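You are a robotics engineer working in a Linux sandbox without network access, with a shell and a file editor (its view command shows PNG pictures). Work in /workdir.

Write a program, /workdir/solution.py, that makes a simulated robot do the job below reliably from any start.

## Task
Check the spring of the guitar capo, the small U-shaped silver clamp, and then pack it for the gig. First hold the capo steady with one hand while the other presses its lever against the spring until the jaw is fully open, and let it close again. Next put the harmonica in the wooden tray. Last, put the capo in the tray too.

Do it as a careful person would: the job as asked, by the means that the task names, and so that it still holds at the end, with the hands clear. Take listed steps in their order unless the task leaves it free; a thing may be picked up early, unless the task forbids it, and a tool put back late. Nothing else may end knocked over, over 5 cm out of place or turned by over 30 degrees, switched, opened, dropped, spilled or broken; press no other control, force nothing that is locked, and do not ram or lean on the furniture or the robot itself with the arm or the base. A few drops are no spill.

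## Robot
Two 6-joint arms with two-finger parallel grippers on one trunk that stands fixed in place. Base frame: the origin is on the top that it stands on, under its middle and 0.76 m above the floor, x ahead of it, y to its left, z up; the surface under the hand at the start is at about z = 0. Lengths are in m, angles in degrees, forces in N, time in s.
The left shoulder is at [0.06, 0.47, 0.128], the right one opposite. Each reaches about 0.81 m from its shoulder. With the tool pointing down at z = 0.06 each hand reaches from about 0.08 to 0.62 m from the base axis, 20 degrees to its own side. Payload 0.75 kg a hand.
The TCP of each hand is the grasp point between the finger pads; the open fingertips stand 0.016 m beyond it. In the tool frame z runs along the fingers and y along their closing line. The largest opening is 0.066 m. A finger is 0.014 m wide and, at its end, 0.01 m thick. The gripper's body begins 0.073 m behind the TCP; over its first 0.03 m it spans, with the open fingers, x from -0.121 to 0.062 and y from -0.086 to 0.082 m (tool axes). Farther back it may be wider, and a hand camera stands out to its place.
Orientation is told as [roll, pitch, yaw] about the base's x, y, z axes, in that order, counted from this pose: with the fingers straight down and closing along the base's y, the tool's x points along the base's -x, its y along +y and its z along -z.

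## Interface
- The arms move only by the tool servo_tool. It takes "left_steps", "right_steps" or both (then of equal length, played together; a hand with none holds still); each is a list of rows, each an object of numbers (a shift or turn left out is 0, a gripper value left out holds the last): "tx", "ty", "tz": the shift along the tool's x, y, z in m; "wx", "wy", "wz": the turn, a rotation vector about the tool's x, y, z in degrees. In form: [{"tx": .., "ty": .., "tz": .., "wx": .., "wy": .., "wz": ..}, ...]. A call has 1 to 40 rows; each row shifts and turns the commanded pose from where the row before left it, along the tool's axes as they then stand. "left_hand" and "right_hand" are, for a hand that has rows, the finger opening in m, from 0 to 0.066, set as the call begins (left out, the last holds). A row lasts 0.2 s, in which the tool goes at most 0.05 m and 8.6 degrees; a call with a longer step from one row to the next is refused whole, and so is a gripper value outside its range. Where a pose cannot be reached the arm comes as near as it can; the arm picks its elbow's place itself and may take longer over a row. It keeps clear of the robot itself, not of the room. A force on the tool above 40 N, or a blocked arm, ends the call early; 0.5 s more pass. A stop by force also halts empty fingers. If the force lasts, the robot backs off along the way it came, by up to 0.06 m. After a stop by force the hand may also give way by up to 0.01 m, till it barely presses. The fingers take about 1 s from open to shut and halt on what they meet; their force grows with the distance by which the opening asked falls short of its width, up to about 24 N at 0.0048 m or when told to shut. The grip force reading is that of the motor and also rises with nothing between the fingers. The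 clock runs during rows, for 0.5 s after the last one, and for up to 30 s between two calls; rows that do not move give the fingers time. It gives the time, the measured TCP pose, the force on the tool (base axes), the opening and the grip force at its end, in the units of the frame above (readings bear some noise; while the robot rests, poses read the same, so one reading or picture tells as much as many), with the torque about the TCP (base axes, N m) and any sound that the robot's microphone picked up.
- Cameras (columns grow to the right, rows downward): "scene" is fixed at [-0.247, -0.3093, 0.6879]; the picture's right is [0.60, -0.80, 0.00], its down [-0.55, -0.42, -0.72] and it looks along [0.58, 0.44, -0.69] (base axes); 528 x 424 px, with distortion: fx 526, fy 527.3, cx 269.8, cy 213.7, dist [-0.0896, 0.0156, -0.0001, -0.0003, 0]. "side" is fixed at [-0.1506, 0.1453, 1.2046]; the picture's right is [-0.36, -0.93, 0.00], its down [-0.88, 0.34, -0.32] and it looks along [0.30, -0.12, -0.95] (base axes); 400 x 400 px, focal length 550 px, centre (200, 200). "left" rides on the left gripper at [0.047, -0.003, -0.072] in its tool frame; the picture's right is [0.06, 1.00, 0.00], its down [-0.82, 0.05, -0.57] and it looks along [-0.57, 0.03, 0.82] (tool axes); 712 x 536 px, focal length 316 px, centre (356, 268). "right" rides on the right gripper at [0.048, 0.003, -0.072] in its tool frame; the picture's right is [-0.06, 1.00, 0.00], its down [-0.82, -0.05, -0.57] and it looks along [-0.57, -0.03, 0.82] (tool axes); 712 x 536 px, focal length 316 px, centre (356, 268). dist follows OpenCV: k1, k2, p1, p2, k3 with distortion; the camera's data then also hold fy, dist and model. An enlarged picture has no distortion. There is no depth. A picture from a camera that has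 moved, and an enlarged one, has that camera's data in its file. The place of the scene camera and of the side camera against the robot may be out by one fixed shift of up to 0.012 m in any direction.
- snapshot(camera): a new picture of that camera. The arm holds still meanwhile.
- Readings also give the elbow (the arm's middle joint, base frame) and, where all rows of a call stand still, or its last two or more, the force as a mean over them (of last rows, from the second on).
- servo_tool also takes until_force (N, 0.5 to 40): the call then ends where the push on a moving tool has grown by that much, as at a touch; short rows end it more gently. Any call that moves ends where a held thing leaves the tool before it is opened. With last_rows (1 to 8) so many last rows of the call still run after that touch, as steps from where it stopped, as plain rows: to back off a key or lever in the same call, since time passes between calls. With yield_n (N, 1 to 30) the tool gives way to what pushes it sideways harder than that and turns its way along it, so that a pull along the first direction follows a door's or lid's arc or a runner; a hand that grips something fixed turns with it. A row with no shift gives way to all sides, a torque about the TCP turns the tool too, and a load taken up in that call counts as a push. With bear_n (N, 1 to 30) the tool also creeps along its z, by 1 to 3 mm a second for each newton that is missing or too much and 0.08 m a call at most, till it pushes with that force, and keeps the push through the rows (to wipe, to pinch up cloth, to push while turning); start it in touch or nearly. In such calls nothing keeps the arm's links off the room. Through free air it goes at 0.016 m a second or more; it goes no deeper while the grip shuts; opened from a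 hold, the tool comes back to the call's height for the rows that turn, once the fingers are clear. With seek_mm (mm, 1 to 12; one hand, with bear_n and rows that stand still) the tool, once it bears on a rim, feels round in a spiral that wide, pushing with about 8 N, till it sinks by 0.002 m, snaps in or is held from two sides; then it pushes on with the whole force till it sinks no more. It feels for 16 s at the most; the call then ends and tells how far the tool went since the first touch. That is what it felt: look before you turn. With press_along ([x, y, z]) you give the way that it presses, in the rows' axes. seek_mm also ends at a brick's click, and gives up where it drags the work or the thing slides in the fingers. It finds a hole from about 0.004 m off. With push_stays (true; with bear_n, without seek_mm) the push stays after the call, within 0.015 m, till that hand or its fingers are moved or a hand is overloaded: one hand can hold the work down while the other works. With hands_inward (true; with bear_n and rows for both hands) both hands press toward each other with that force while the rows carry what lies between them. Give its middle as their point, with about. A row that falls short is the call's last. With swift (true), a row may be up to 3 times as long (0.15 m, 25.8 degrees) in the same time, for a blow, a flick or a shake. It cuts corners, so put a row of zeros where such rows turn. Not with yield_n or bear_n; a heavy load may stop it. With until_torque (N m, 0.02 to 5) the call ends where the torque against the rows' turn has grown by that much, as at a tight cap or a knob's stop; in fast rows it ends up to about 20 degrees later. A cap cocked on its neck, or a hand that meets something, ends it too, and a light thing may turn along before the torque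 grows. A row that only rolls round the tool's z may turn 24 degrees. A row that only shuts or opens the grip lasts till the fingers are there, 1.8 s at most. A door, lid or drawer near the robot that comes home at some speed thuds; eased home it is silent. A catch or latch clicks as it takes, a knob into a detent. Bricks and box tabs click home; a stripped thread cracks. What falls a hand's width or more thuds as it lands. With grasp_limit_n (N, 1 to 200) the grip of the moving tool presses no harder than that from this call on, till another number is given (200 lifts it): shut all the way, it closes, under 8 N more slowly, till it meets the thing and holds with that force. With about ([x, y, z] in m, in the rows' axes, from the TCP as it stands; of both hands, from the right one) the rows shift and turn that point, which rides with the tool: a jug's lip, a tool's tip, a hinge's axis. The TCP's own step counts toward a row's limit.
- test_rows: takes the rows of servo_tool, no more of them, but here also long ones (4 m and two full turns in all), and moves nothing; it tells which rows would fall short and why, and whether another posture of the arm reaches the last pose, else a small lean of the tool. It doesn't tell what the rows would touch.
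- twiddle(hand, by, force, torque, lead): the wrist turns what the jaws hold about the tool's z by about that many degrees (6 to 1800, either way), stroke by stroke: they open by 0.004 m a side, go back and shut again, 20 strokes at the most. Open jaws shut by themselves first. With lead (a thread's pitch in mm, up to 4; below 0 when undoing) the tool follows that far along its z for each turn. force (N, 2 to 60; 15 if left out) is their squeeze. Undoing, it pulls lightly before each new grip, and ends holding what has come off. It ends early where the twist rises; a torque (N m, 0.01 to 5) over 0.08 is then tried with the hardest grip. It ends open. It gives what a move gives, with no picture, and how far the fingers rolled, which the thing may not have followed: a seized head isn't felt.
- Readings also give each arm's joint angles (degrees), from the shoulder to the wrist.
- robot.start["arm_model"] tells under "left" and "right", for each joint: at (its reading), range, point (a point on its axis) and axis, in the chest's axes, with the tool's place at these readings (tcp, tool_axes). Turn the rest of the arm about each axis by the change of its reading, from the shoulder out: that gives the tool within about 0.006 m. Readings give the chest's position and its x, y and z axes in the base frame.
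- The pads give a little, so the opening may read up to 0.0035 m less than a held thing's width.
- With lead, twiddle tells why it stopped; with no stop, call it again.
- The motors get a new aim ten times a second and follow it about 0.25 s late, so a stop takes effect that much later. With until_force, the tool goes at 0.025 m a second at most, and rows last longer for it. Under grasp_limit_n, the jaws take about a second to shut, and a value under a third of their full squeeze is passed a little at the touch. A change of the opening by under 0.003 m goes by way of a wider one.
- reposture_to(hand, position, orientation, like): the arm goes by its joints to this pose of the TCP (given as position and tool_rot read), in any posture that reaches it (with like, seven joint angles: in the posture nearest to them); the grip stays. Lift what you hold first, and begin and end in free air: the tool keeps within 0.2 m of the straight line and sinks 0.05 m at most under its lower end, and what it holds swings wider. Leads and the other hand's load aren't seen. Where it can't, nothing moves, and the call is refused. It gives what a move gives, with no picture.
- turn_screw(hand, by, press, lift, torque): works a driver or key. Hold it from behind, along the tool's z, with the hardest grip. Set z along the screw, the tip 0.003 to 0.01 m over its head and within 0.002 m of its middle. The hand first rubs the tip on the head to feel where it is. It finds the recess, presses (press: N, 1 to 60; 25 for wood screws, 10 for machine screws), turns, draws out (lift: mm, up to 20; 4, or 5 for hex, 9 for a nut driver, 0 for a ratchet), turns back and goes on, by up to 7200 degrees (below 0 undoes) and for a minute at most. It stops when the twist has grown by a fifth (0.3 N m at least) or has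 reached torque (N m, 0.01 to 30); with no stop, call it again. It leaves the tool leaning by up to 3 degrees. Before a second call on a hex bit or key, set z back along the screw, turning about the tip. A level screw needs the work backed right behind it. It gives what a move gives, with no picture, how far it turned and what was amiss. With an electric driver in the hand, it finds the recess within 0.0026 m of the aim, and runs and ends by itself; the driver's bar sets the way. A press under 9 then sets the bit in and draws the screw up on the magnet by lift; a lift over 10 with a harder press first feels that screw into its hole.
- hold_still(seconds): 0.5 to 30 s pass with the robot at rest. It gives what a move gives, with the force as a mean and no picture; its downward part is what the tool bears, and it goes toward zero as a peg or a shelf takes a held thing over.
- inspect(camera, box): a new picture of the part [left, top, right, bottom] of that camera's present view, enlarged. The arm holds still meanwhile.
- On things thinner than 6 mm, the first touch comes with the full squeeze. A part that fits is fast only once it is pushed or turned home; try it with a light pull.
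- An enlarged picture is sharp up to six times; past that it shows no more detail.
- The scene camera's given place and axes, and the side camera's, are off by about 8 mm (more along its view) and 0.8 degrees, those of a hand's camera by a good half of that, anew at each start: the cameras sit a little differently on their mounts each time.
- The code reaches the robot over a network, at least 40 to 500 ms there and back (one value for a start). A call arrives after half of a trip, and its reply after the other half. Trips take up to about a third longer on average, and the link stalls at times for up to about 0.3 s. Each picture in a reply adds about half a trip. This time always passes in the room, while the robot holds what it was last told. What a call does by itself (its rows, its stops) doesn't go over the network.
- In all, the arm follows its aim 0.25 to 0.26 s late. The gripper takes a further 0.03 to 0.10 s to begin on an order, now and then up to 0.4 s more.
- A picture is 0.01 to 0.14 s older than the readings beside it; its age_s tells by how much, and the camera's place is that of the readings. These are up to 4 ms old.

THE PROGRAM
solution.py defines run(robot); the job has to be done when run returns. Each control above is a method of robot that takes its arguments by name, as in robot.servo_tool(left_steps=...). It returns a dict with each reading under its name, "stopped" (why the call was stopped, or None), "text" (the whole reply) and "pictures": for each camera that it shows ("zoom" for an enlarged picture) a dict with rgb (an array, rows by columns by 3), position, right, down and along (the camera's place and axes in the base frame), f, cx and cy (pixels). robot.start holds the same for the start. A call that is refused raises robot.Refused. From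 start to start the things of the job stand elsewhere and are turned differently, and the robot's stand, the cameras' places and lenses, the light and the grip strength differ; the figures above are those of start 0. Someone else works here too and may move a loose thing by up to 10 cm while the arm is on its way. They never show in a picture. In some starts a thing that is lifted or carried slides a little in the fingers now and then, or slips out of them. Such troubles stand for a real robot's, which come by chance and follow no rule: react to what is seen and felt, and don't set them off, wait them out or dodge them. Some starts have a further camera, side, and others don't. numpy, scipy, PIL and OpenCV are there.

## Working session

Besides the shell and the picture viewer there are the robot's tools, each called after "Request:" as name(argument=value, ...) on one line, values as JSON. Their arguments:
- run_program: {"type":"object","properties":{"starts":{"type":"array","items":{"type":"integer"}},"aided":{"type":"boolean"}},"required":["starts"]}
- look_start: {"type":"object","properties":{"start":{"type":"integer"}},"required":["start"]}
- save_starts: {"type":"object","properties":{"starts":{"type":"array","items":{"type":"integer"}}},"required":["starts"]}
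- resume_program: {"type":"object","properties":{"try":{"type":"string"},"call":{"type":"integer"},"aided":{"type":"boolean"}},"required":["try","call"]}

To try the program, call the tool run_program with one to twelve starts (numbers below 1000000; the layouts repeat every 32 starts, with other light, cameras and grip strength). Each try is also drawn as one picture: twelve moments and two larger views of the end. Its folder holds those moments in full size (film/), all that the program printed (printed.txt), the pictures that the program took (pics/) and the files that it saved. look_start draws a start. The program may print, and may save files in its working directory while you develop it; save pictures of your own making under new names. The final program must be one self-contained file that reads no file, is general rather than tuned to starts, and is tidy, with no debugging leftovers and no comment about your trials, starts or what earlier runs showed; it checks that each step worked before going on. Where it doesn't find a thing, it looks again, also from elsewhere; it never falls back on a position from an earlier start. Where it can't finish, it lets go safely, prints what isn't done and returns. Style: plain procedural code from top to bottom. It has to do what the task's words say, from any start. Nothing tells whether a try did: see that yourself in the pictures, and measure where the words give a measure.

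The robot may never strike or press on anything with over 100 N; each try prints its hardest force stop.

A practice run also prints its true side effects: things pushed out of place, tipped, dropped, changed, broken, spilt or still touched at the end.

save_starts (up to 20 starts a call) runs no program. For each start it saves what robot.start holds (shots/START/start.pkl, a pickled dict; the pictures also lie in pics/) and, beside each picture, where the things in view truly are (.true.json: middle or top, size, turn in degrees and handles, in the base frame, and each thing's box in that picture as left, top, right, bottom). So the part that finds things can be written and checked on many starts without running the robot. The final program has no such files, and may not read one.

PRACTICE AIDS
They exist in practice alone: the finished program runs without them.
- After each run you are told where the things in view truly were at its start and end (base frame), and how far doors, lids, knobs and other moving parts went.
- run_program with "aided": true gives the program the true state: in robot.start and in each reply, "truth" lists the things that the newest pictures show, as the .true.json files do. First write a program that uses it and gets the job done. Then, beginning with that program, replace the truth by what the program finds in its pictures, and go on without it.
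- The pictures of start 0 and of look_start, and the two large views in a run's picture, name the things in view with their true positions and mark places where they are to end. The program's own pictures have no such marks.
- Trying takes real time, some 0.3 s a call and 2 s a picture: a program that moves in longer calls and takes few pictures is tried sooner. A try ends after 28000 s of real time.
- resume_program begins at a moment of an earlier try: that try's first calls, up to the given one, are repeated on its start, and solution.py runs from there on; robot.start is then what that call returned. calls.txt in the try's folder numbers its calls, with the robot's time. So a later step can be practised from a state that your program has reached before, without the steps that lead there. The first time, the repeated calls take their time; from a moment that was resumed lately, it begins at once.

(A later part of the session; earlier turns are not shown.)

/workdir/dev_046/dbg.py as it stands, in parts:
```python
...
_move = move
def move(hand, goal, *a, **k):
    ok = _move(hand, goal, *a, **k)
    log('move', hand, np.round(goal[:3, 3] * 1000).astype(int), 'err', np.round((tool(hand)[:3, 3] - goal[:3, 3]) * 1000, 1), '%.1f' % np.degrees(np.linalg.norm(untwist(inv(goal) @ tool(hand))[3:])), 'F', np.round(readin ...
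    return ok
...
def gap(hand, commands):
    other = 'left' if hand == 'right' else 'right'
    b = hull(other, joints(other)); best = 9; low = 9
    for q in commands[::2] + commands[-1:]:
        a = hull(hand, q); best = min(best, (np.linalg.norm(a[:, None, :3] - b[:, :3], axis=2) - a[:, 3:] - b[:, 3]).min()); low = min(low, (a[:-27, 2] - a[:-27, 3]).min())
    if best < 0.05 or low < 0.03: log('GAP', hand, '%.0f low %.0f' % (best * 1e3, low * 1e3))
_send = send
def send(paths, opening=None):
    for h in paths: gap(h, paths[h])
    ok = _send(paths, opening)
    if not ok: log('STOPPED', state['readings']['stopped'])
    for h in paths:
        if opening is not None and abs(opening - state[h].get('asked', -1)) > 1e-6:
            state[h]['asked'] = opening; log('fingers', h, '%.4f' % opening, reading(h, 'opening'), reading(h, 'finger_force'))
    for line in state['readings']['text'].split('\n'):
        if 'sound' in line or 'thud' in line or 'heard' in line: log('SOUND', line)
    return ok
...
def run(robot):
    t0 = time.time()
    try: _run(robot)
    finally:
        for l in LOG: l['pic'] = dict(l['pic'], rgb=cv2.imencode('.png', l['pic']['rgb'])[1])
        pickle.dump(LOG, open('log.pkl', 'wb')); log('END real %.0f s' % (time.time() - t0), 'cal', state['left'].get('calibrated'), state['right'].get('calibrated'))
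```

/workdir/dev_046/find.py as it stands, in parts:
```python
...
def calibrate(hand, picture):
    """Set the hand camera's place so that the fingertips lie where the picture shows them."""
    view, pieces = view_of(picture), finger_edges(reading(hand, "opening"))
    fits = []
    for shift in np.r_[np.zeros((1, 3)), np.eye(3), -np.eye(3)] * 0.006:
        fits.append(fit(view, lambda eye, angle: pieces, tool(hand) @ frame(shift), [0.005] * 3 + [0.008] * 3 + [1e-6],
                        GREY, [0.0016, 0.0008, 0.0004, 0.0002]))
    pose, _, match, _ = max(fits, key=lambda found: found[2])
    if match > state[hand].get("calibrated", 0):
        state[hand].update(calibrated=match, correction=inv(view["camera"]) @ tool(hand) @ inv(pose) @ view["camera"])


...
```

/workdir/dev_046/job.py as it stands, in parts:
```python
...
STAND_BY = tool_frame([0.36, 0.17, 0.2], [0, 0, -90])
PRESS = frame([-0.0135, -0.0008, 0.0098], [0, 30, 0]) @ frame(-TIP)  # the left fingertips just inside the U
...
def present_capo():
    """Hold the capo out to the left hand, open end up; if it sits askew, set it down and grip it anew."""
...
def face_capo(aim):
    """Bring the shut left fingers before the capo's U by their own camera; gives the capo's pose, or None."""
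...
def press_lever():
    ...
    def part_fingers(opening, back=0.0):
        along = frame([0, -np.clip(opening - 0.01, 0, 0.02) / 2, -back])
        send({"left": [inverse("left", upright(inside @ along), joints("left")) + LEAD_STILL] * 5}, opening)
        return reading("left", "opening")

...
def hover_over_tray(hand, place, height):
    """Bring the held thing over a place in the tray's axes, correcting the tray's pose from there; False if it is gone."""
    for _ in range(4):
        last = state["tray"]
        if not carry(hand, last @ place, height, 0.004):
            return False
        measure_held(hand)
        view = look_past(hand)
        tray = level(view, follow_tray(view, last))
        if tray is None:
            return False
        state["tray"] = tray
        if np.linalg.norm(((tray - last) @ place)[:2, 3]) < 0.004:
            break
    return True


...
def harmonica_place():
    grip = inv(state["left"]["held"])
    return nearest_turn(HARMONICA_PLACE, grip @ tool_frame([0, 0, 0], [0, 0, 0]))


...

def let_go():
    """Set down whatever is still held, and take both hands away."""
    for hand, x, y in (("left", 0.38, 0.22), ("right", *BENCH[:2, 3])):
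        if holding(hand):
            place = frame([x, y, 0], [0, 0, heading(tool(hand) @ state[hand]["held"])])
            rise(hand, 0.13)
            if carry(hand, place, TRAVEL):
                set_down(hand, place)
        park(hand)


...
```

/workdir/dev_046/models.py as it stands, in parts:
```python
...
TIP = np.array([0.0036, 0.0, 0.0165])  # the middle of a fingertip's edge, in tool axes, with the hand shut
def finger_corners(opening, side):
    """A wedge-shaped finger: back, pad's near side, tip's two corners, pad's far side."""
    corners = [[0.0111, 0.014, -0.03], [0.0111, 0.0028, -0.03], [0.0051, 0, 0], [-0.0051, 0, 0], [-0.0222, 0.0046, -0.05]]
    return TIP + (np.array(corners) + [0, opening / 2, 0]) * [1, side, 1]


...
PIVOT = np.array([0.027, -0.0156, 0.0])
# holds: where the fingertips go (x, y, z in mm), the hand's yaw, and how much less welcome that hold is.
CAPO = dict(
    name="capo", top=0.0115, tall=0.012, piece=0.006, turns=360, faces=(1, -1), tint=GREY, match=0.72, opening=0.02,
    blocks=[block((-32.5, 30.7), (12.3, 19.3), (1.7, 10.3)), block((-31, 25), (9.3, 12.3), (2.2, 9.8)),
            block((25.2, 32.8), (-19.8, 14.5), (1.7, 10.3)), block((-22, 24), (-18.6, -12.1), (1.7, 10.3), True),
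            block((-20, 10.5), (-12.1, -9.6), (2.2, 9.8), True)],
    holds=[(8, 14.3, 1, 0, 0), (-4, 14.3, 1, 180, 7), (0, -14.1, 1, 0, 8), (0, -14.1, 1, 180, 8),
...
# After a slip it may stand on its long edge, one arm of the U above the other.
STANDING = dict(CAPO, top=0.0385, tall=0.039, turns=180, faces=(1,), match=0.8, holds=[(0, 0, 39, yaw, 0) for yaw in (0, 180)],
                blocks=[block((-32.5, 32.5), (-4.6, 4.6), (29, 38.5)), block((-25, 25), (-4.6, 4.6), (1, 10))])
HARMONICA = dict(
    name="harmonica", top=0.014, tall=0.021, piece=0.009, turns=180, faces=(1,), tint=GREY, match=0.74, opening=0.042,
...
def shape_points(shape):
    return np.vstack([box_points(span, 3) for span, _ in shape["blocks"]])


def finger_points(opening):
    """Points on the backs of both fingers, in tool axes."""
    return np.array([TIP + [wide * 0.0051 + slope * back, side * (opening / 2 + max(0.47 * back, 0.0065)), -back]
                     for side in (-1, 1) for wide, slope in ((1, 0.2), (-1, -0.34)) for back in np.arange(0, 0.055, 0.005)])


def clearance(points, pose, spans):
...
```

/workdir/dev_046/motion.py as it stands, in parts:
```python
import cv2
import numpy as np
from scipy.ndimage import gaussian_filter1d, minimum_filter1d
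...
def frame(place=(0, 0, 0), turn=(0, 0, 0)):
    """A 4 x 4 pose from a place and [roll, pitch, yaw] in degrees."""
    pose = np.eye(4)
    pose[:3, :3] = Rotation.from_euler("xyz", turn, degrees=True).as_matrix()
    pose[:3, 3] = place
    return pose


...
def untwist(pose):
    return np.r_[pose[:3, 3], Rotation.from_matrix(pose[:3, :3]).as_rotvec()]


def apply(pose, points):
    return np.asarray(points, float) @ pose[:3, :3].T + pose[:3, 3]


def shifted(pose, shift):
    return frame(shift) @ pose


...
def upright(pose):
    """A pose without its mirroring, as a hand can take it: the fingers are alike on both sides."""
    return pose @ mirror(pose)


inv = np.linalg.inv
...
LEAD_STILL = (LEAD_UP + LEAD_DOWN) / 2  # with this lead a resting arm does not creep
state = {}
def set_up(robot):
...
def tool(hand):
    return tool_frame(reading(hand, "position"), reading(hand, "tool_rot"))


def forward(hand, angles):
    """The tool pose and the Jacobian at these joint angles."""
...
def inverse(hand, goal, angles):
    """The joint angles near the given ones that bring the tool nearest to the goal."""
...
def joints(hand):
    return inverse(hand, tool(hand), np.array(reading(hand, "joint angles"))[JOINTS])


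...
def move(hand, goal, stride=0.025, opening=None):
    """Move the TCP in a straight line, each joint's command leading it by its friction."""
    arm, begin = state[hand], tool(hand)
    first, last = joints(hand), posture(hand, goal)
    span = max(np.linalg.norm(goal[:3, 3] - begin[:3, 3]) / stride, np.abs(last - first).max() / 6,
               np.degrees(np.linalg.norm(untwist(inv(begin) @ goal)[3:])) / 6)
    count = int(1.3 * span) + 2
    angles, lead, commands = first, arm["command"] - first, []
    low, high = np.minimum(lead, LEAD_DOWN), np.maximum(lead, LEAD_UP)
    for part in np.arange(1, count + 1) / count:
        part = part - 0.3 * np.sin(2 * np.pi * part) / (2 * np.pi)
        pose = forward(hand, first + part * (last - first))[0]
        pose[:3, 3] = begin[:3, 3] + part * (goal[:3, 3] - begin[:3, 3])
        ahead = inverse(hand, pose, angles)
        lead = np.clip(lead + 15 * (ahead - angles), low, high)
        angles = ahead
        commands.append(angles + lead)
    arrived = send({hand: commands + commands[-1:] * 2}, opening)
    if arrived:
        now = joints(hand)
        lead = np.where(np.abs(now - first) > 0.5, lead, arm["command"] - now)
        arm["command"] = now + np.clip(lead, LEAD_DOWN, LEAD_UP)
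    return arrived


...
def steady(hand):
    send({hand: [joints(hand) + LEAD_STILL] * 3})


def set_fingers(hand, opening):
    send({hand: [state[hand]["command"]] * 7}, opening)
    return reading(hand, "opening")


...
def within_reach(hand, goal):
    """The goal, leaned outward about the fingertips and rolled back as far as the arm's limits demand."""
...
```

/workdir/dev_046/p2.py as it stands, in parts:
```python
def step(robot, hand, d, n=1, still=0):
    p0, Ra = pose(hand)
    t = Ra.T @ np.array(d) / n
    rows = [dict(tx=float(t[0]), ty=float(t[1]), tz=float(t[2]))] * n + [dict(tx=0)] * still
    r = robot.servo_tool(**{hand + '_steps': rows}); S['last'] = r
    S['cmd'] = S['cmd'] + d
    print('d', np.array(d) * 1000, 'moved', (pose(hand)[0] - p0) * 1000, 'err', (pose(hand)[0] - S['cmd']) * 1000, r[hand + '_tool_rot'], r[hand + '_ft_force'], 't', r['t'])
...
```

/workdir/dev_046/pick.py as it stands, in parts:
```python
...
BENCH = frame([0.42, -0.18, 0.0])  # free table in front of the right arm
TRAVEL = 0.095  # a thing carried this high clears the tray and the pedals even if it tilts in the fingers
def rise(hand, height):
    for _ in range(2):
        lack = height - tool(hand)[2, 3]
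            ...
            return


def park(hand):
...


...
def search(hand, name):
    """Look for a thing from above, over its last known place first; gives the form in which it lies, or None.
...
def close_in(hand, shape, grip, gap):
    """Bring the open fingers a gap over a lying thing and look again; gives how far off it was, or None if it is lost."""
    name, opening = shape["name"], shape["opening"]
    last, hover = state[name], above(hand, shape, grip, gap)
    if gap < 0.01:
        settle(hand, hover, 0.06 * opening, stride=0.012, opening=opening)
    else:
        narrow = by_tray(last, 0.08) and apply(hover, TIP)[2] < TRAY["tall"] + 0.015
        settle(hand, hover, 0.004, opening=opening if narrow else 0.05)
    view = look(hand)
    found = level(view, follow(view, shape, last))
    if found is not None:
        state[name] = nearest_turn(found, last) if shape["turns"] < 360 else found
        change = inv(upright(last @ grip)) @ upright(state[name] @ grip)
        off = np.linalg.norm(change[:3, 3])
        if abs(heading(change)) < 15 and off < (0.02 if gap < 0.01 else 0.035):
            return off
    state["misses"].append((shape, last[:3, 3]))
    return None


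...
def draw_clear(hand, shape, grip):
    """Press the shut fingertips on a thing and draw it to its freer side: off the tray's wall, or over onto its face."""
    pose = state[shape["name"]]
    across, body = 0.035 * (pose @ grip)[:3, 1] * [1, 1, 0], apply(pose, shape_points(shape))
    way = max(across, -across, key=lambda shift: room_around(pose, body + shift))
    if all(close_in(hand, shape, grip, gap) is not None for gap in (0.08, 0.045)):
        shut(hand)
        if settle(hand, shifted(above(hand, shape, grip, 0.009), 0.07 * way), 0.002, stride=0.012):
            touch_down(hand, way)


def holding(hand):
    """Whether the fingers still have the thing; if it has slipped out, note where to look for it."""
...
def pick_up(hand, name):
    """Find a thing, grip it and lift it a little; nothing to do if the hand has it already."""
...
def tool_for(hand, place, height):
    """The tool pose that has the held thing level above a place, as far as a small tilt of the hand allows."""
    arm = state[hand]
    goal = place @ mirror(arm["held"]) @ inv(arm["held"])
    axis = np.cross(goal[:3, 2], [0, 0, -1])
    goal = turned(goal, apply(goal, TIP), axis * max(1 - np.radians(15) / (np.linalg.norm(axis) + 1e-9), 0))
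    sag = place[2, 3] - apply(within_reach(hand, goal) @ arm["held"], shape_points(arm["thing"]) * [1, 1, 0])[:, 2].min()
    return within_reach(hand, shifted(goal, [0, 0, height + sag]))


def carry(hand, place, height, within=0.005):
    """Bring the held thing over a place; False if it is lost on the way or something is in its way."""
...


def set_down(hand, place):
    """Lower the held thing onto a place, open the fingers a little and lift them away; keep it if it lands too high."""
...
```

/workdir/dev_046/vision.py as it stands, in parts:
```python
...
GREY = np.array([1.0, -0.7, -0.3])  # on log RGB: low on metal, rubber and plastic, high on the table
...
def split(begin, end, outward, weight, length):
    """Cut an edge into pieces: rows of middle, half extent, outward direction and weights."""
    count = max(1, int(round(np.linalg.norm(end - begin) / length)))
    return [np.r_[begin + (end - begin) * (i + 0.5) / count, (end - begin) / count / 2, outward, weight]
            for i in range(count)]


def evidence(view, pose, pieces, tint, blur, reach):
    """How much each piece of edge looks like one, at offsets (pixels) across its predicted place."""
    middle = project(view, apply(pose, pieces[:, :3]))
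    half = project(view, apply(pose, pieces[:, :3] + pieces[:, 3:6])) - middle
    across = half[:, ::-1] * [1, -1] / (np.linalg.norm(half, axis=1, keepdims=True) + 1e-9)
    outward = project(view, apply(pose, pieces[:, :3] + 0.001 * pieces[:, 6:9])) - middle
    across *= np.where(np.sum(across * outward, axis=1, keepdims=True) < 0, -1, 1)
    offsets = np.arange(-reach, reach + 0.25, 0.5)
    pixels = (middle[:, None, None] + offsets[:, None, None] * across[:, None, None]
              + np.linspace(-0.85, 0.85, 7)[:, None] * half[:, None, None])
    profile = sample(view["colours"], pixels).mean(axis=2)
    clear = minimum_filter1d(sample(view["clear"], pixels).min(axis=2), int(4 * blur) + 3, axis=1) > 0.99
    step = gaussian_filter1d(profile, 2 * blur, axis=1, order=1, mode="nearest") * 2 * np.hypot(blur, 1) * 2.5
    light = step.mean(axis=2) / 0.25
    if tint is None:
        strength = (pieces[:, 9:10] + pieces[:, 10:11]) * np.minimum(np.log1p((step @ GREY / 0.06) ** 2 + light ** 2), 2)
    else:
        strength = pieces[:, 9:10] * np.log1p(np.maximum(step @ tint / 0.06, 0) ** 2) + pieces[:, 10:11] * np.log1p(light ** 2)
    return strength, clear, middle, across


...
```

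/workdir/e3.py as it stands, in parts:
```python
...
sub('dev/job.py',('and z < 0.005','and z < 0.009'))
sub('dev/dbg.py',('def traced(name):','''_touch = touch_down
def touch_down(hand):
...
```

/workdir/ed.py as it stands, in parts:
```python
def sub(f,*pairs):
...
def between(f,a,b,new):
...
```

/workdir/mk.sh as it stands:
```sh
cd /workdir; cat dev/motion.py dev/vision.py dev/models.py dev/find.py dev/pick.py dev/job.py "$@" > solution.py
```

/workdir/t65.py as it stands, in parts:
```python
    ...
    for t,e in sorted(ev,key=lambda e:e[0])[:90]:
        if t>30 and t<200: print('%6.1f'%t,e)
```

```bash
cd /workdir && cat > e47.py <<'EOF'
from ed import *
sub('dev/motion.py',
('import cv2\nimport numpy', '''"""Check a capo's spring, then pack a harmonica and the capo in a wooden tray.

The right hand holds the capo while the left presses its lever; then the left hand packs the harmonica
and the right the capo. Things are found by fitting their shapes to the hand cameras' pictures, and each
move is corrected from the readings, since the joints are soft. Lengths are in metres unless noted.
"""
import cv2
import numpy'''),
('    arrived = send({hand: commands + commands[-1:] * 2}, opening)', '    arrived = send(hand, commands + commands[-1:] * 2, opening)'),
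('    send({hand: [joints(hand) + LEAD_STILL] * 3})', '    send(hand, [joints(hand) + LEAD_STILL] * 3)'),
('    send({hand: [state[hand]["command"]] * 7}, opening)', '    send(hand, [state[hand]["command"]] * 7, opening)'),
)
between('dev/motion.py', 'def send(', 'def move(', '''def send(hand, commands, opening=None):
    """Play joint commands as tool rows; False if the robot stopped on the way."""
    poses = [forward(hand, angles)[0] for angles in [state[hand]["command"]] + commands]
    rows = np.array([untwist(inv(a) @ b) for a, b in zip(poses, poses[1:])]) * np.repeat([1, 180 / np.pi], 3)
    parts = np.max(np.linalg.norm(rows.reshape(-1, 2, 3), axis=2) / [0.045, 8], axis=1).astype(int) + 1
    rows = np.repeat(rows / parts[:, None], parts, axis=0).tolist()
    steps = [dict(zip(("tx", "ty", "tz", "wx", "wy", "wz"), row)) for row in rows]
    fingers = {} if opening is None else {hand + "_hand": float(opening)}
    for first in range(0, len(steps), 40):
        state["readings"] = state["robot"].servo_tool(**{hand + "_steps": steps[first:first + 40]}, **fingers)
        if state["readings"]["stopped"]:
            state[hand]["command"] = joints(hand)
            return False
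    state[hand]["command"] = commands[-1]
    return True


''')
sub('dev/vision.py',
('''        strength = (pieces[:, 9:10] + pieces[:, 10:11]) * np.minimum(np.log1p((step @ GREY / 0.06) ** 2 + light ** 2), 2)
''', '''        strength = (by_colour + by_light) * np.minimum(np.log1p((step @ GREY / 0.06) ** 2 + light ** 2), 2)
'''),
('''        strength = pieces[:, 9:10] * np.log1p(np.maximum(step @ tint / 0.06, 0) ** 2) + pieces[:, 10:11] * np.log1p(light ** 2)
''', '''        strength = by_colour * np.log1p(np.maximum(step @ tint / 0.06, 0) ** 2) + by_light * np.log1p(light ** 2)
'''),
('''    light = step.mean(axis=2) / 0.25
''', '''    light, by_colour, by_light = step.mean(axis=2) / 0.25, pieces[:, 9:10], pieces[:, 10:11]
'''),
('"""Cut an edge into pieces: rows of middle, half extent, outward direction and weights."""',
 '"""Cut an edge into pieces: rows of middle, half extent, outward direction, and weights for colour and light."""'),
)
sub('dev/models.py',
('''    corners = [[0.0111, 0.014, -0.03], [0.0111, 0.0028, -0.03], [0.0051, 0, 0], [-0.0051, 0, 0], [-0.0222, 0.0046, -0.05]]
    return TIP + (np.array(corners) + [0, opening / 2, 0]) * [1, side, 1]
''', '''    corners = np.array([[11.1, 14, -30], [11.1, 2.8, -30], [5.1, 0, 0], [-5.1, 0, 0], [-22.2, 4.6, -50]]) / 1000
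    return TIP + (corners + [0, opening / 2, 0]) * [1, side, 1]
'''),
('''STANDING = dict(CAPO, top=0.0385, tall=0.039, turns=180, faces=(1,), match=0.8, holds=[(0, 0, 39, yaw, 0) for yaw in (0, 180)],
''', '''STANDING = dict(CAPO, top=0.0385, tall=0.039, turns=180, faces=(1,), match=0.8,
                holds=[(0, 0, 39, yaw, 0) for yaw in (0, 180)],
'''),
('''                     for side in (-1, 1) for wide, slope in ((1, 0.2), (-1, -0.34)) for back in np.arange(0, 0.055, 0.005)])
''', '''                     for side in (-1, 1) for wide, slope in ((1, 0.2), (-1, -0.34))
                     for back in np.arange(0, 0.055, 0.005)])
'''),
('''# holds: where the fingertips go (x, y, z in mm), the hand's yaw, and how much less welcome that hold is.
''', '''# top: the height of a shape's outline; piece: the length into which its edges are cut; turns, faces: the ways
# it can lie; match: the share of its edges that must show; opening: that of the fingers as they come down on it;
# holds: where the fingertips go (x, y, z in mm), the hand's yaw, and how much less welcome that hold is.
'''),
)
sub('dev/find.py',
('''    pose, _, match, _ = max(fits, key=lambda found: found[2])
    if match > state[hand].get("calibrated", 0):
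        state[hand].update(calibrated=match, correction=inv(view["camera"]) @ tool(hand) @ inv(pose) @ view["camera"])
''', '''    pose = max(fits, key=lambda found: found[2])[0]
    state[hand]["correction"] = inv(view["camera"]) @ tool(hand) @ inv(pose) @ view["camera"]
'''))
sub('dev/pick.py',
('"""Bring the open fingers a gap over a lying thing and look again; gives how far off it was, or None if it is lost."""',
 '"""Bring the open fingers a gap over a lying thing and look again; gives how far off it was, or None if lost."""'),
('"""Press the shut fingertips on a thing and draw it to its freer side: off the tray\'s wall, or over onto its face."""',
 '"""Press the shut fingertips on a thing and draw it to its freer side: off the tray\'s wall, or onto its face."""'),
('''    sag = place[2, 3] - apply(within_reach(hand, goal) @ arm["held"], shape_points(arm["thing"]) * [1, 1, 0])[:, 2].min()
    return within_reach(hand, shifted(goal, [0, 0, height + sag]))
''', '''    underside = apply(within_reach(hand, goal) @ arm["held"], shape_points(arm["thing"]) * [1, 1, 0])
    return within_reach(hand, shifted(goal, [0, 0, place[2, 3] + height - underside[:, 2].min()]))
'''),
)
sub('dev/job.py',
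('        send({"left": [inverse("left", upright(inside @ along), joints("left")) + LEAD_STILL] * 5}, opening)',
 '        send("left", [inverse("left", upright(inside @ along), joints("left")) + LEAD_STILL] * 5, opening)'),
('"""Bring the held thing over a place in the tray\'s axes, correcting the tray\'s pose from there; False if it is gone."""',
 '"""Bring the held thing over a place in the tray\'s axes and measure the tray from there; False if either is lost."""'),
)
between('dev/job.py', 'def let_go(', None, '''def let_go(hand):
    """Put a thing that is still held back where it was picked up, and take the hand away."""
    for _ in range(3):
        if holding(hand):
            place = upright(state[state[hand]["thing"]["name"]])
            rise(hand, 0.13)
            if carry(hand, place, TRAVEL):
                set_down(hand, place)
    park(hand)


def run(robot):
    set_up(robot)
    steps = [("check the capo's spring", check_spring), ("put the harmonica in the tray", pack_harmonica),
             ("put the capo in the tray", pack_capo)]
    try:
        for hand in ("left", "right"):
            calibrate(hand, robot.start["pictures"][hand])
        park("right")
        search("left", "tray")
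        while steps and steps[0][1]():
            steps.pop(0)
    except robot.Refused as refusal:
        print("A call was refused:", refusal)
    for hand in ("left", "right"):
        try:
            let_go(hand)
        except robot.Refused as refusal:
            print("A call was refused:", refusal)
    print("Not done: " + "; ".join(name for name, _ in steps) if steps else "All done.")
''')
sub('dev/dbg.py',
('''def send(paths, opening=None):
    for h in paths: gap(h, paths[h])
    ok = _send(paths, opening)
''', '''def send(hand, commands, opening=None):
    gap(hand, commands); paths = [hand]
    ok = _send(hand, commands, opening)
'''),
(", 'cal', state['left'].get('calibrated'), state['right'].get('calibrated'))", ")"))
EOF
python e47.py && awk 'length>120 {print FILENAME": "FNR": "length}' dev/motion.py dev/vision.py dev/models.py dev/find.py dev/pick.py dev/job.py
cat > dev/quit.py <<'EOF'

# practice only: give up on purpose, to try let_go
def check_spring():
    present_capo(); face_capo(PRESS)
    move("left", tool("left") @ frame([0, 0, -0.05]), stride=0.012); move("left", STAND_BY, stride=0.035)
    if state['robot'].start['right_position'][0] * 1e4 % 2 < 1: return False
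    carry("right", BENCH, 0.03)
    pick_up("left", "harmonica"); rise("left", 0.13); hover_over_tray("left", harmonica_place(), TRAVEL)
    return False
EOF
sh mk.sh dev/dbg.py dev/quit.py
```

```text
(no output)
```

Request:
run_program(starts=[1,7,13], aided=true)

```text
start 1: the program ran to its end; ended at 119 s after 41 calls; force stops 0; side effects: none; picture: runs/048_start1/film.png
truly, at the start (base frame, m): guitar capo middle [0.468, -0.086, 0.006], turned 108.0 degrees; capo jaw middle [0.481, -0.082, 0.006], turned to -0.0 degrees (shut 0.0, open 25.0); harmonica middle [0.155, 0.224, 0.011], turned 52.0 degrees; wooden tray top [0.22, 0.03, 0.006], turned 0.0 degrees; drive gain knob middle [0.216, -0.148, 0.043], turned to 135.0 degrees (shut 0.0, open 270.0); drive tone knob middle [0.216, -0.182, 0.043], turned to 135.0 degrees (shut 0.0, open 270.0); patch lead plug middle [0.249, -0.181, 0.018], turned -90.0 degrees; patch lead middle [0.308, -0.225, 0.011]; echo time knob middle [0.216, -0.268, 0.043], turned to 135.0 degrees (shut 0.0, open 270.0); patch lead plug middle [0.249, -0.269, 0.018], turned -90.0 degrees; drive pedal middle [0.18, -0.165, 0.018], turned -90.0 degrees; aa battery middle [0.35, 0.0, 0.007], turned 0.0 degrees; echo mix knob middle [0.216, -0.302, 0.043], turned to 135.0 degrees (shut 0.0, open 270.0); echo pedal middle [0.18, -0.285, 0.018], turned -90.0 degrees; wooden tray middle [0.22, 0.03, 0.023], turned 0.0 degrees; power strip switch middle [0.552, 0.365, 0.04], turned to 12.0 degrees (shut -12.0, open 12.0)
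truly, at the end (base frame, m): guitar capo middle [0.468, -0.086, 0.006], turned 108.0 degrees; capo jaw middle [0.482, -0.082, 0.006], turned to -0.0 degrees (shut 0.0, open 25.0); harmonica middle [0.155, 0.224, 0.011], turned 52.0 degrees; wooden tray top [0.22, 0.03, 0.006], turned 0.0 degrees; patch lead middle [0.308, -0.225, 0.011]; patch lead plug middle [0.249, -0.269, 0.018], turned -90.0 degrees; echo time knob middle [0.216, -0.268, 0.043], turned to 135.0 degrees (shut 0.0, open 270.0); patch lead plug middle [0.249, -0.181, 0.018], turned -90.0 degrees; echo mix knob middle [0.216, -0.302, 0.043], turned to 135.0 degrees (shut 0.0, open 270.0); drive tone knob middle [0.216, -0.182, 0.043], turned to 135.0 degrees (shut 0.0, open 270.0); drive gain knob middle [0.216, -0.148, 0.043], turned to 135.0 degrees (shut 0.0, open 270.0); pick tin middle [0.32, 0.52, 0.012], turned 0.0 degrees; guitar pick middle [0.305, 0.519, 0.005], turned 0.0 degrees; guitar pick middle [0.335, 0.521, 0.005], turned -180.0 degrees; echo pedal middle [0.18, -0.285, 0.018], turned -90.0 degrees; drive pedal middle [0.18, -0.165, 0.018], turned -90.0 degrees
truly, parts that move: capo jaw turns from 0 (shut) to 25 (open) degrees: -0 at the start, -0 to -0 on the way, -0 at the end; drive gain knob turns from 0 (shut) to 270 (open) degrees: 135 at the start, 135 to 135 on the way, 135 at the end; drive tone knob turns from 0 (shut) to 270 (open) degrees: 135 at the start, 135 to 135 on the way, 135 at the end; echo time knob turns from 0 (shut) to 270 (open) degrees: 135 at the start, 135 to 135 on the way, 135 at the end; echo mix knob turns from 0 (shut) to 270 (open) degrees: 135 at the start, 135 to 135 on the way, 135 at the end; power strip switch turns from -12 (shut)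 to 12 (open) degrees: 12 at the start, 12 to 12 on the way, 12 at the end; echo pedal footswitch slides from 0 (shut) to 2 (open) mm: -0 at the start, -0 to -0 on the way, -0 at the end; drive pedal footswitch slides from 0 (shut) to 2 (open) mm: -0 at the start, -0 to -0 on the way, -0 at the end
Not done: check the capo's spring; put the harmonica in the tray; put the capo in the tray

start 7: the program ran to its end; ended at 150 s after 45 calls; force stops 0; side effects: none; picture: runs/048_start7/film.png
truly, at the start (base frame, m): guitar capo middle [0.374, -0.029, 0.006], turned -170.0 degrees; capo jaw middle [0.372, -0.015, 0.006], turned to -0.0 degrees (shut 0.0, open 25.0); harmonica middle [0.249, 0.231, 0.011], turned -137.0 degrees; wooden tray top [0.17, 0.08, 0.006], turned 0.0 degrees; patch lead middle [0.258, -0.175, 0.011]; patch lead plug middle [0.199, -0.131, 0.018], turned -90.0 degrees; drive gain knob middle [0.166, -0.098, 0.043], turned to 135.0 degrees (shut 0.0, open 270.0); aa battery middle [0.3, 0.05, 0.007], turned 0.0 degrees; drive tone knob middle [0.166, -0.132, 0.043], turned to 135.0 degrees (shut 0.0, open 270.0); patch lead plug middle [0.199, -0.219, 0.018], turned -90.0 degrees; echo time knob middle [0.166, -0.218, 0.043], turned to 135.0 degrees (shut 0.0, open 270.0); power strip switch middle [0.502, 0.415, 0.04], turned to 12.0 degrees (shut -12.0, open 12.0); drive pedal middle [0.13, -0.115, 0.018], turned -90.0 degrees; echo mix knob middle [0.166, -0.252, 0.043], turned to 135.0 degrees (shut 0.0, open 270.0); drive pedal footswitch middle [0.094, -0.115, 0.046], slid to -0.0 (shut 0.0, open 0.002); wooden tray middle [0.17, 0.08, 0.023], turned 0.0 degrees
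truly, at the end (base frame, m): guitar capo middle [0.375, -0.029, 0.006], turned -170.0 degrees; capo jaw middle [0.373, -0.015, 0.006], turned to -0.0 degrees (shut 0.0, open 25.0); harmonica middle [0.249, 0.231, 0.011], turned -137.0 degrees; wooden tray top [0.17, 0.08, 0.006], turned 0.0 degrees; patch lead middle [0.258, -0.175, 0.011]; patch lead plug middle [0.199, -0.219, 0.018], turned -90.0 degrees; echo mix knob middle [0.166, -0.252, 0.043], turned to 135.0 degrees (shut 0.0, open 270.0); echo time knob middle [0.166, -0.218, 0.043], turned to 135.0 degrees (shut 0.0, open 270.0); power strip switch middle [0.502, 0.415, 0.04], turned to 12.0 degrees (shut -12.0, open 12.0); patch lead plug middle [0.199, -0.131, 0.018], turned -90.0 degrees; drive tone knob middle [0.166, -0.132, 0.043], turned to 135.0 degrees (shut 0.0, open 270.0); drive gain knob middle [0.166, -0.098, 0.043], turned to 135.0 degrees (shut 0.0, open 270.0); echo pedal middle [0.13, -0.235, 0.018], turned -90.0 degrees; pick tin middle [0.27, 0.57, 0.012], turned 0.0 degrees; guitar pick middle [0.285, 0.571, 0.005], turned -180.0 degrees; wooden tray middle [0.17, 0.08, 0.023], turned 0.0 degrees
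truly, parts that move: capo jaw turns from 0 (shut) to 25 (open) degrees: -0 at the start, -0 to -0 on the way, -0 at the end; drive gain knob turns from 0 (shut) to 270 (open) degrees: 135 at the start, 135 to 135 on the way, 135 at the end; drive tone knob turns from 0 (shut) to 270 (open) degrees: 135 at the start, 135 to 135 on the way, 135 at the end; echo time knob turns from 0 (shut) to 270 (open) degrees: 135 at the start, 135 to 135 on the way, 135 at the end; power strip switch turns from -12 (shut) to 12 (open) degrees: 12 at the start, 12 to 12 on the way, 12 at the end; echo mix knob turns from 0 (shut) to 270 (open) degrees: 135 at the start, 135 to 135 on the way, 135 at the end; drive pedal footswitch slides from 0 (shut) to 2 (open) mm: -0 at the start, -0 to -0 on the way, -0 at the end
Not done: check the capo's spring; put the harmonica in the tray; put the capo in the tray

start 13: the program ran to its end; ended at 284 s after 104 calls; force stops 0; side effects: none; picture: runs/048_start13/film.png
truly, at the start (base frame, m): guitar capo middle [0.385, -0.005, 0.006], turned -126.0 degrees; capo jaw middle [0.374, 0.003, 0.006], turned to -0.0 degrees (shut 0.0, open 25.0); harmonica middle [0.24, 0.355, 0.011], turned 117.0 degrees; wooden tray top [0.17, 0.08, 0.006], turned 0.0 degrees; drive gain knob middle [0.166, -0.098, 0.043], turned to 135.0 degrees (shut 0.0, open 270.0); aa battery middle [0.3, 0.05, 0.007], turned 0.0 degrees; drive tone knob middle [0.166, -0.132, 0.043], turned to 135.0 degrees (shut 0.0, open 270.0); patch lead plug middle [0.199, -0.131, 0.018], turned -90.0 degrees; patch lead middle [0.258, -0.175, 0.011]; wooden tray middle [0.17, 0.08, 0.023], turned 0.0 degrees; drive pedal middle [0.13, -0.115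, 0.018], turned -90.0 degrees; echo time knob middle [0.166, -0.218, 0.043], turned to 135.0 degrees (shut 0.0, open 270.0); patch lead plug middle [0.199, -0.219, 0.018], turned -90.0 degrees; echo mix knob middle [0.166, -0.252, 0.043], turned to 135.0 degrees (shut 0.0, open 270.0); power strip switch middle [0.502, 0.415, 0.04], turned to 12.0 degrees (shut -12.0, open 12.0); echo pedal middle [0.13, -0.235, 0.018], turned -90.0 degrees
truly, at the end (base frame, m): guitar capo middle [0.384, -0.004, 0.006], turned -120.0 degrees; capo jaw middle [0.372, 0.003, 0.006], turned to -0.0 degrees (shut 0.0, open 25.0); harmonica middle [0.308, 0.403, 0.011], turned 118.0 degrees; wooden tray top [0.17, 0.08, 0.006], turned 0.0 degrees; patch lead middle [0.258, -0.175, 0.011]; patch lead plug middle [0.199, -0.219, 0.018], turned -90.0 degrees; echo mix knob middle [0.166, -0.252, 0.043], turned to 135.0 degrees (shut 0.0, open 270.0); echo time knob middle [0.166, -0.218, 0.043], turned to 135.0 degrees (shut 0.0, open 270.0); power strip switch middle [0.502, 0.415, 0.04], turned to 12.0 degrees (shut -12.0, open 12.0); patch lead plug middle [0.199, -0.131, 0.018], turned -90.0 degrees; drive tone knob middle [0.166, -0.132, 0.043], turned to 135.0 degrees (shut 0.0, open 270.0); drive gain knob middle [0.166, -0.098, 0.043], turned to 135.0 degrees (shut 0.0, open 270.0); echo pedal middle [0.13, -0.235, 0.018], turned -90.0 degrees; pick tin middle [0.27, 0.57, 0.012], turned 0.0 degrees; guitar pick middle [0.285, 0.571, 0.005], turned -180.0 degrees; wooden tray middle [0.17, 0.08, 0.023], turned 0.0 degrees
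truly, parts that move: capo jaw turns from 0 (shut) to 25 (open) degrees: -0 at the start, -0 to -0 on the way, -0 at the end; drive gain knob turns from 0 (shut) to 270 (open) degrees: 135 at the start, 135 to 135 on the way, 135 at the end; drive tone knob turns from 0 (shut) to 270 (open) degrees: 135 at the start, 135 to 135 on the way, 135 at the end; echo time knob turns from 0 (shut) to 270 (open) degrees: 135 at the start, 135 to 135 on the way, 135 at the end; echo mix knob turns from 0 (shut) to 270 (open) degrees: 135 at the start, 135 to 135 on the way, 135 at the end; power strip switch turns from -12 (shut) to 12 (open) degrees: 12 at the start, 12 to 12 on the way, 12 at the end; drive pedal footswitch slides from 0 (shut) to 2 (open) mm: -0 at the start, -0 to -0 on the way, -0 at the end
Not done: check the capo's spring; put the harmonica in the tray; put the capo in the tray
```

```bash
cd /workdir && sed -i 's/if t>30 and t<200:/if t>0:/; s/in(.aa battery.,/in("harmonica","aa battery",/' t65.py && python t65.py 048_start13 | cut -c1-110 | grep -v "choose\|capo"; sh mk.sh dev/dbg.py
```

```text
== 048_start13
   9.1    TRUE harmonica (0.24, 0.355, 0.011) 117.0 pic 0
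   9.1    TRUE wooden tray (0.17, 0.08, 0.023) 0.0 pic 0
   9.1    TRUE aa battery (0.3, 0.05, 0.007) 0.0 pic 0
  42.8 < come_down True
  47.6 < pick_up True
 123.9 < come_down False
 141.6 < come_down False
 141.6    TRUE harmonica (0.309, 0.404, 0.011) 118.0 pic 17
 163.2 < come_down False
 192.3 < come_down True
 197.3 < pick_up True
 197.3    TRUE harmonica (0.307, 0.403, 0.041) 118.0 pic 24
 211.1    TRUE harmonica (0.146, 0.092, 0.113) -138.0 pic 25
 233.9 TOUCH left [306.8 408.7 36.3] [ 0.9 -0.4 -8.3] [4. 0. 9.] 0.027 None
 239.0 < set_down True
 268.7 TOUCH right [389.2 -19.8 24.9] [ 1.6 1.4 -9.7] [-1. -0. 6.] 0.0089 None
 274.1 < set_down True
```

Request:
run_program(starts=[161,164,165,167,169,170,173,175,176,178,179,181])

```text
start 161: the program ran to its end; ended at 294 s after 123 calls; force stops 0; side effects: none; picture: runs/049_start161/film.png
truly, at the start (base frame, m): guitar capo middle [0.468, -0.086, 0.006], turned 108.0 degrees; capo jaw middle [0.481, -0.082, 0.006], turned to -0.0 degrees (shut 0.0, open 25.0); harmonica middle [0.155, 0.224, 0.011], turned 52.0 degrees; wooden tray top [0.22, 0.03, 0.006], turned 0.0 degrees; wooden tray middle [0.22, 0.03, 0.023], turned 0.0 degrees; aa battery middle [0.35, 0.0, 0.007], turned 0.0 degrees; power strip switch middle [0.552, 0.365, 0.04], turned to 12.0 degrees (shut -12.0, open 12.0); drive gain knob middle [0.216, -0.148, 0.043], turned to 135.0 degrees (shut 0.0, open 270.0); pick tin middle [0.32, 0.52, 0.012], turned 0.0 degrees; guitar pick middle [0.335, 0.521, 0.005], turned -180.0 degrees; guitar pick middle [0.305, 0.519, 0.005], turned 0.0 degrees; drive tone knob middle [0.216, -0.182, 0.043], turned to 135.0 degrees (shut 0.0, open 270.0); echo mix knob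 middle [0.216, -0.302, 0.043], turned to 135.0 degrees (shut 0.0, open 270.0); patch lead plug middle [0.249, -0.181, 0.018], turned -90.0 degrees; drive pedal footswitch middle [0.144, -0.165, 0.046], slid to -0.0 (shut 0.0, open 0.002); drive pedal middle [0.18, -0.165, 0.018], turned -90.0 degrees
truly, at the end (base frame, m): guitar capo middle [0.274, 0.025, 0.012], turned 129.0 degrees; capo jaw middle [0.285, 0.033, 0.012], turned to -0.0 degrees (shut 0.0, open 25.0); harmonica middle [0.185, 0.027, 0.017], turned -139.0 degrees; wooden tray top [0.222, 0.031, 0.006], turned 0.0 degrees; patch lead middle [0.308, -0.225, 0.011]; patch lead plug middle [0.249, -0.269, 0.018], turned -90.0 degrees; echo time knob middle [0.216, -0.268, 0.043], turned to 135.0 degrees (shut 0.0, open 270.0); patch lead plug middle [0.249, -0.181, 0.018], turned -90.0 degrees; echo mix knob middle [0.216, -0.302, 0.043], turned to 135.0 degrees (shut 0.0, open 270.0); drive tone knob middle [0.216, -0.182, 0.043], turned to 135.0 degrees (shut 0.0, open 270.0); drive gain knob middle [0.216, -0.148, 0.043], turned to 135.0 degrees (shut 0.0, open 270.0); pick tin middle [0.32, 0.52, 0.012], turned 0.0 degrees; echo pedal middle [0.18, -0.285, 0.018], turned -90.0 degrees; guitar pick middle [0.305, 0.519, 0.005], turned 0.0 degrees; guitar pick middle [0.335, 0.521, 0.005], turned -180.0 degrees; drive pedal middle [0.18, -0.165, 0.018], turned -90.0 degrees
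truly, parts that move: capo jaw turns from 0 (shut) to 25 (open) degrees: -0 at the start, -0 to 25 on the way, -0 at the end; power strip switch turns from -12 (shut) to 12 (open) degrees: 12 at the start, 12 to 12 on the way, 12 at the end; drive gain knob turns from 0 (shut) to 270 (open) degrees: 135 at the start, 135 to 135 on the way, 135 at the end; drive tone knob turns from 0 (shut) to 270 (open) degrees: 135 at the start, 135 to 135 on the way, 135 at the end; echo mix knob turns from 0 (shut) to 270 (open) degrees: 135 at the start, 135 to 135 on the way, 135 at the end; drive pedal footswitch slides from 0 (shut) to 2 (open) mm: -0 at the start, -0 to -0 on the way, -0 at the end; echo time knob turns from 0 (shut) to 270 (open) degrees: 135 at the start, 135 to 135 on the way, 135 at the end; echo pedal footswitch slides from 0 (shut) to 2 (open) mm: -0 at the start, -0 to -0 on the way, -0 at the end
All done.

start 164: the program ran to its end; ended at 303 s after 159 calls; force stops 0; side effects: none; picture: runs/049_start164/film.png
truly, at the start (base frame, m): guitar capo middle [0.337, -0.09, 0.006], turned 43.0 degrees; capo jaw middle [0.347, -0.101, 0.006], turned to -0.0 degrees (shut 0.0, open 25.0); harmonica middle [0.368, 0.236, 0.011], turned 19.0 degrees; wooden tray top [0.22, 0.08, 0.006], turned 0.0 degrees; drive gain knob middle [0.216, -0.098, 0.043], turned to 135.0 degrees (shut 0.0, open 270.0); drive tone knob middle [0.216, -0.132, 0.043], turned to 135.0 degrees (shut 0.0, open 270.0); aa battery middle [0.35, 0.05, 0.007], turned 0.0 degrees; patch lead plug middle [0.249, -0.131, 0.018], turned -90.0 degrees; echo time knob middle [0.216, -0.218, 0.043], turned to 135.0 degrees (shut 0.0, open 270.0); drive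 pedal footswitch middle [0.144, -0.115, 0.046], slid to -0.0 (shut 0.0, open 0.002); patch lead middle [0.308, -0.175, 0.011]; drive pedal middle [0.18, -0.115, 0.018], turned -90.0 degrees; wooden tray middle [0.22, 0.08, 0.023], turned 0.0 degrees; echo mix knob middle [0.216, -0.252, 0.043], turned to 135.0 degrees (shut 0.0, open 270.0); patch lead plug middle [0.249, -0.219, 0.018], turned -90.0 degrees; echo pedal footswitch middle [0.144, -0.235, 0.046], slid to -0.0 (shut 0.0, open 0.002)
truly, at the end (base frame, m): guitar capo middle [0.262, 0.079, 0.012], turned 136.0 degrees; capo jaw middle [0.272, 0.089, 0.012], turned to -0.0 degrees (shut 0.0, open 25.0); harmonica middle [0.185, 0.084, 0.017], turned 41.0 degrees; wooden tray top [0.22, 0.08, 0.006], turned 0.0 degrees; patch lead middle [0.308, -0.175, 0.011]; patch lead plug middle [0.249, -0.219, 0.018], turned -90.0 degrees; echo mix knob middle [0.216, -0.252, 0.043], turned to 135.0 degrees (shut 0.0, open 270.0); echo time knob middle [0.216, -0.218, 0.043], turned to 135.0 degrees (shut 0.0, open 270.0); patch lead plug middle [0.249, -0.131, 0.018], turned -90.0 degrees; drive tone knob middle [0.216, -0.132, 0.043], turned to 135.0 degrees (shut 0.0, open 270.0); drive gain knob middle [0.216, -0.098, 0.043], turned to 135.0 degrees (shut 0.0, open 270.0); echo pedal middle [0.18, -0.235, 0.018], turned -90.0 degrees; echo pedal footswitch middle [0.144, -0.235, 0.046], slid to -0.0 (shut 0.0, open 0.002); drive pedal middle [0.18, -0.115, 0.018], turned -90.0 degrees; drive pedal footswitch middle [0.144, -0.115, 0.046], slid to -0.0 (shut 0.0, open 0.002); wooden tray middle [0.22, 0.08, 0.023], turned 0.0 degrees
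truly, parts that move: capo jaw turns from 0 (shut) to 25 (open) degrees: -0 at the start, -0 to 25 on the way, -0 at the end; drive gain knob turns from 0 (shut) to 270 (open) degrees: 135 at the start, 135 to 135 on the way, 135 at the end; drive tone knob turns from 0 (shut) to 270 (open) degrees: 135 at the start, 135 to 135 on the way, 135 at the end; echo time knob turns from 0 (shut) to 270 (open) degrees: 135 at the start, 135 to 135 on the way, 135 at the end; drive pedal footswitch slides from 0 (shut) to 2 (open) mm: -0 at the start, -0 to -0 on the way, -0 at the end; echo mix knob turns from 0 (shut) to 270 (open) degrees: 135 at the start, 135 to 135 on the way, 135 at the end; echo pedal footswitch slides from 0 (shut) to 2 (open) mm: -0 at the start, -0 to -0 on the way, -0 at the end; power strip switch turns from -12 (shut) to 12 (open) degrees: 12 at the start, 12 to 12 on the way, 12 at the end
All done.

start 165: the program ran to its end; ended at 283 s after 135 calls; force stops 0; side effects: none; picture: runs/049_start165/film.png
truly, at the start (base frame, m): guitar capo middle [0.29, -0.111, 0.006], turned -60.0 degrees; capo jaw middle [0.277, -0.118, 0.006], turned to -0.0 degrees (shut 0.0, open 25.0); harmonica middle [0.139, 0.301, 0.011], turned -152.0 degrees; wooden tray top [0.17, 0.03, 0.006], turned 0.0 degrees; aa battery middle [0.3, 0.0, 0.007], turned 0.0 degrees; drive gain knob middle [0.166, -0.148, 0.043], turned to 135.0 degrees (shut 0.0, open 270.0); patch lead plug middle [0.199, -0.181, 0.018], turned -90.0 degrees; patch lead middle [0.258, -0.225, 0.011]; drive tone knob middle [0.166, -0.182, 0.043], turned to 135.0 degrees (shut 0.0, open 270.0); wooden tray middle [0.17, 0.03, 0.023], turned 0.0 degrees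; drive pedal middle [0.13, -0.165, 0.018], turned -90.0 degrees; patch lead plug middle [0.199, -0.269, 0.018], turned -90.0 degrees; drive pedal footswitch middle [0.094, -0.165, 0.046], slid to -0.0 (shut 0.0, open 0.002); echo time knob middle [0.166, -0.268, 0.043], turned to 135.0 degrees (shut 0.0, open 270.0); echo mix knob middle [0.166, -0.302, 0.043], turned to 135.0 degrees (shut 0.0, open 270.0); power strip switch middle [0.502, 0.365, 0.04], turned to 12.0 degrees (shut -12.0, open 12.0)
truly, at the end (base frame, m): guitar capo middle [0.219, 0.018, 0.012], turned 131.0 degrees; capo jaw middle [0.23, 0.027, 0.012], turned to -0.0 degrees (shut 0.0, open 25.0); harmonica middle [0.135, 0.027, 0.017], turned -138.0 degrees; wooden tray top [0.166, 0.026, 0.006], turned 0.0 degrees; patch lead middle [0.258, -0.225, 0.011]; patch lead plug middle [0.199, -0.269, 0.018], turned -90.0 degrees; patch lead plug middle [0.199, -0.181, 0.018], turned -90.0 degrees; echo time knob middle [0.166, -0.268, 0.043], turned to 135.0 degrees (shut 0.0, open 270.0); drive tone knob middle [0.166, -0.182, 0.043], turned to 135.0 degrees (shut 0.0, open 270.0); echo mix knob middle [0.166, -0.302, 0.043], turned to 135.0 degrees (shut 0.0, open 270.0); drive gain knob middle [0.166, -0.148, 0.043], turned to 135.0 degrees (shut 0.0, open 270.0); pick tin middle [0.27, 0.52, 0.012], turned 0.0 degrees; guitar pick middle [0.285, 0.521, 0.005], turned -180.0 degrees; guitar pick middle [0.255, 0.519, 0.005], turned 0.0 degrees; echo pedal middle [0.13, -0.285, 0.018], turned -90.0 degrees; drive pedal middle [0.13, -0.165, 0.018], turned -90.0 degrees
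truly, parts that move: capo jaw turns from 0 (shut) to 25 (open) degrees: -0 at the start, -0 to 25 on the way, -0 at the end; drive gain knob turns from 0 (shut) to 270 (open) degrees: 135 at the start, 135 to 135 on the way, 135 at the end; drive tone knob turns from 0 (shut) to 270 (open) degrees: 135 at the start, 135 to 135 on the way, 135 at the end; drive pedal footswitch slides from 0 (shut) to 2 (open) mm: -0 at the start, -0 to -0 on the way, -0 at the end; echo time knob turns from 0 (shut) to 270 (open) degrees: 135 at the start, 135 to 135 on the way, 135 at the end; echo mix knob turns from 0 (shut) to 270 (open) degrees: 135 at the start, 135 to 135 on the way, 135 at the end; power strip switch turns from -12 (shut) to 12 (open) degrees: 12 at the start, 12 to 12 on the way, 12 at the end; echo pedal footswitch slides from 0 (shut) to 2 (open) mm: -0 at the start, -0 to -0 on the way, -0 at the end
All done.

start 167: the program ran to its end; ended at 267 s after 119 calls; force stops 0; side effects: none; picture: runs/049_start167/film.png
truly, at the start (base frame, m): guitar capo middle [0.374, -0.029, 0.006], turned -170.0 degrees; capo jaw middle [0.372, -0.015, 0.006], turned to -0.0 degrees (shut 0.0, open 25.0); harmonica middle [0.249, 0.231, 0.011], turned -137.0 degrees; wooden tray top [0.17, 0.08, 0.006], turned 0.0 degrees; drive gain knob middle [0.166, -0.098, 0.043], turned to 135.0 degrees (shut 0.0, open 270.0); drive tone knob middle [0.166, -0.132, 0.043], turned to 135.0 degrees (shut 0.0, open 270.0); patch lead plug middle [0.199, -0.131, 0.018], turned -90.0 degrees; aa battery middle [0.3, 0.05, 0.007], turned 0.0 degrees; patch lead middle [0.258, -0.175, 0.011]; drive pedal middle [0.13, -0.115, 0.018], turned -90.0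 degrees; drive pedal footswitch middle [0.094, -0.115, 0.046], slid to -0.0 (shut 0.0, open 0.002); echo time knob middle [0.166, -0.218, 0.043], turned to 135.0 degrees (shut 0.0, open 270.0); patch lead plug middle [0.199, -0.219, 0.018], turned -90.0 degrees; wooden tray middle [0.17, 0.08, 0.023], turned 0.0 degrees; echo mix knob middle [0.166, -0.252, 0.043], turned to 135.0 degrees (shut 0.0, open 270.0); echo pedal middle [0.13, -0.235, 0.018], turned -90.0 degrees
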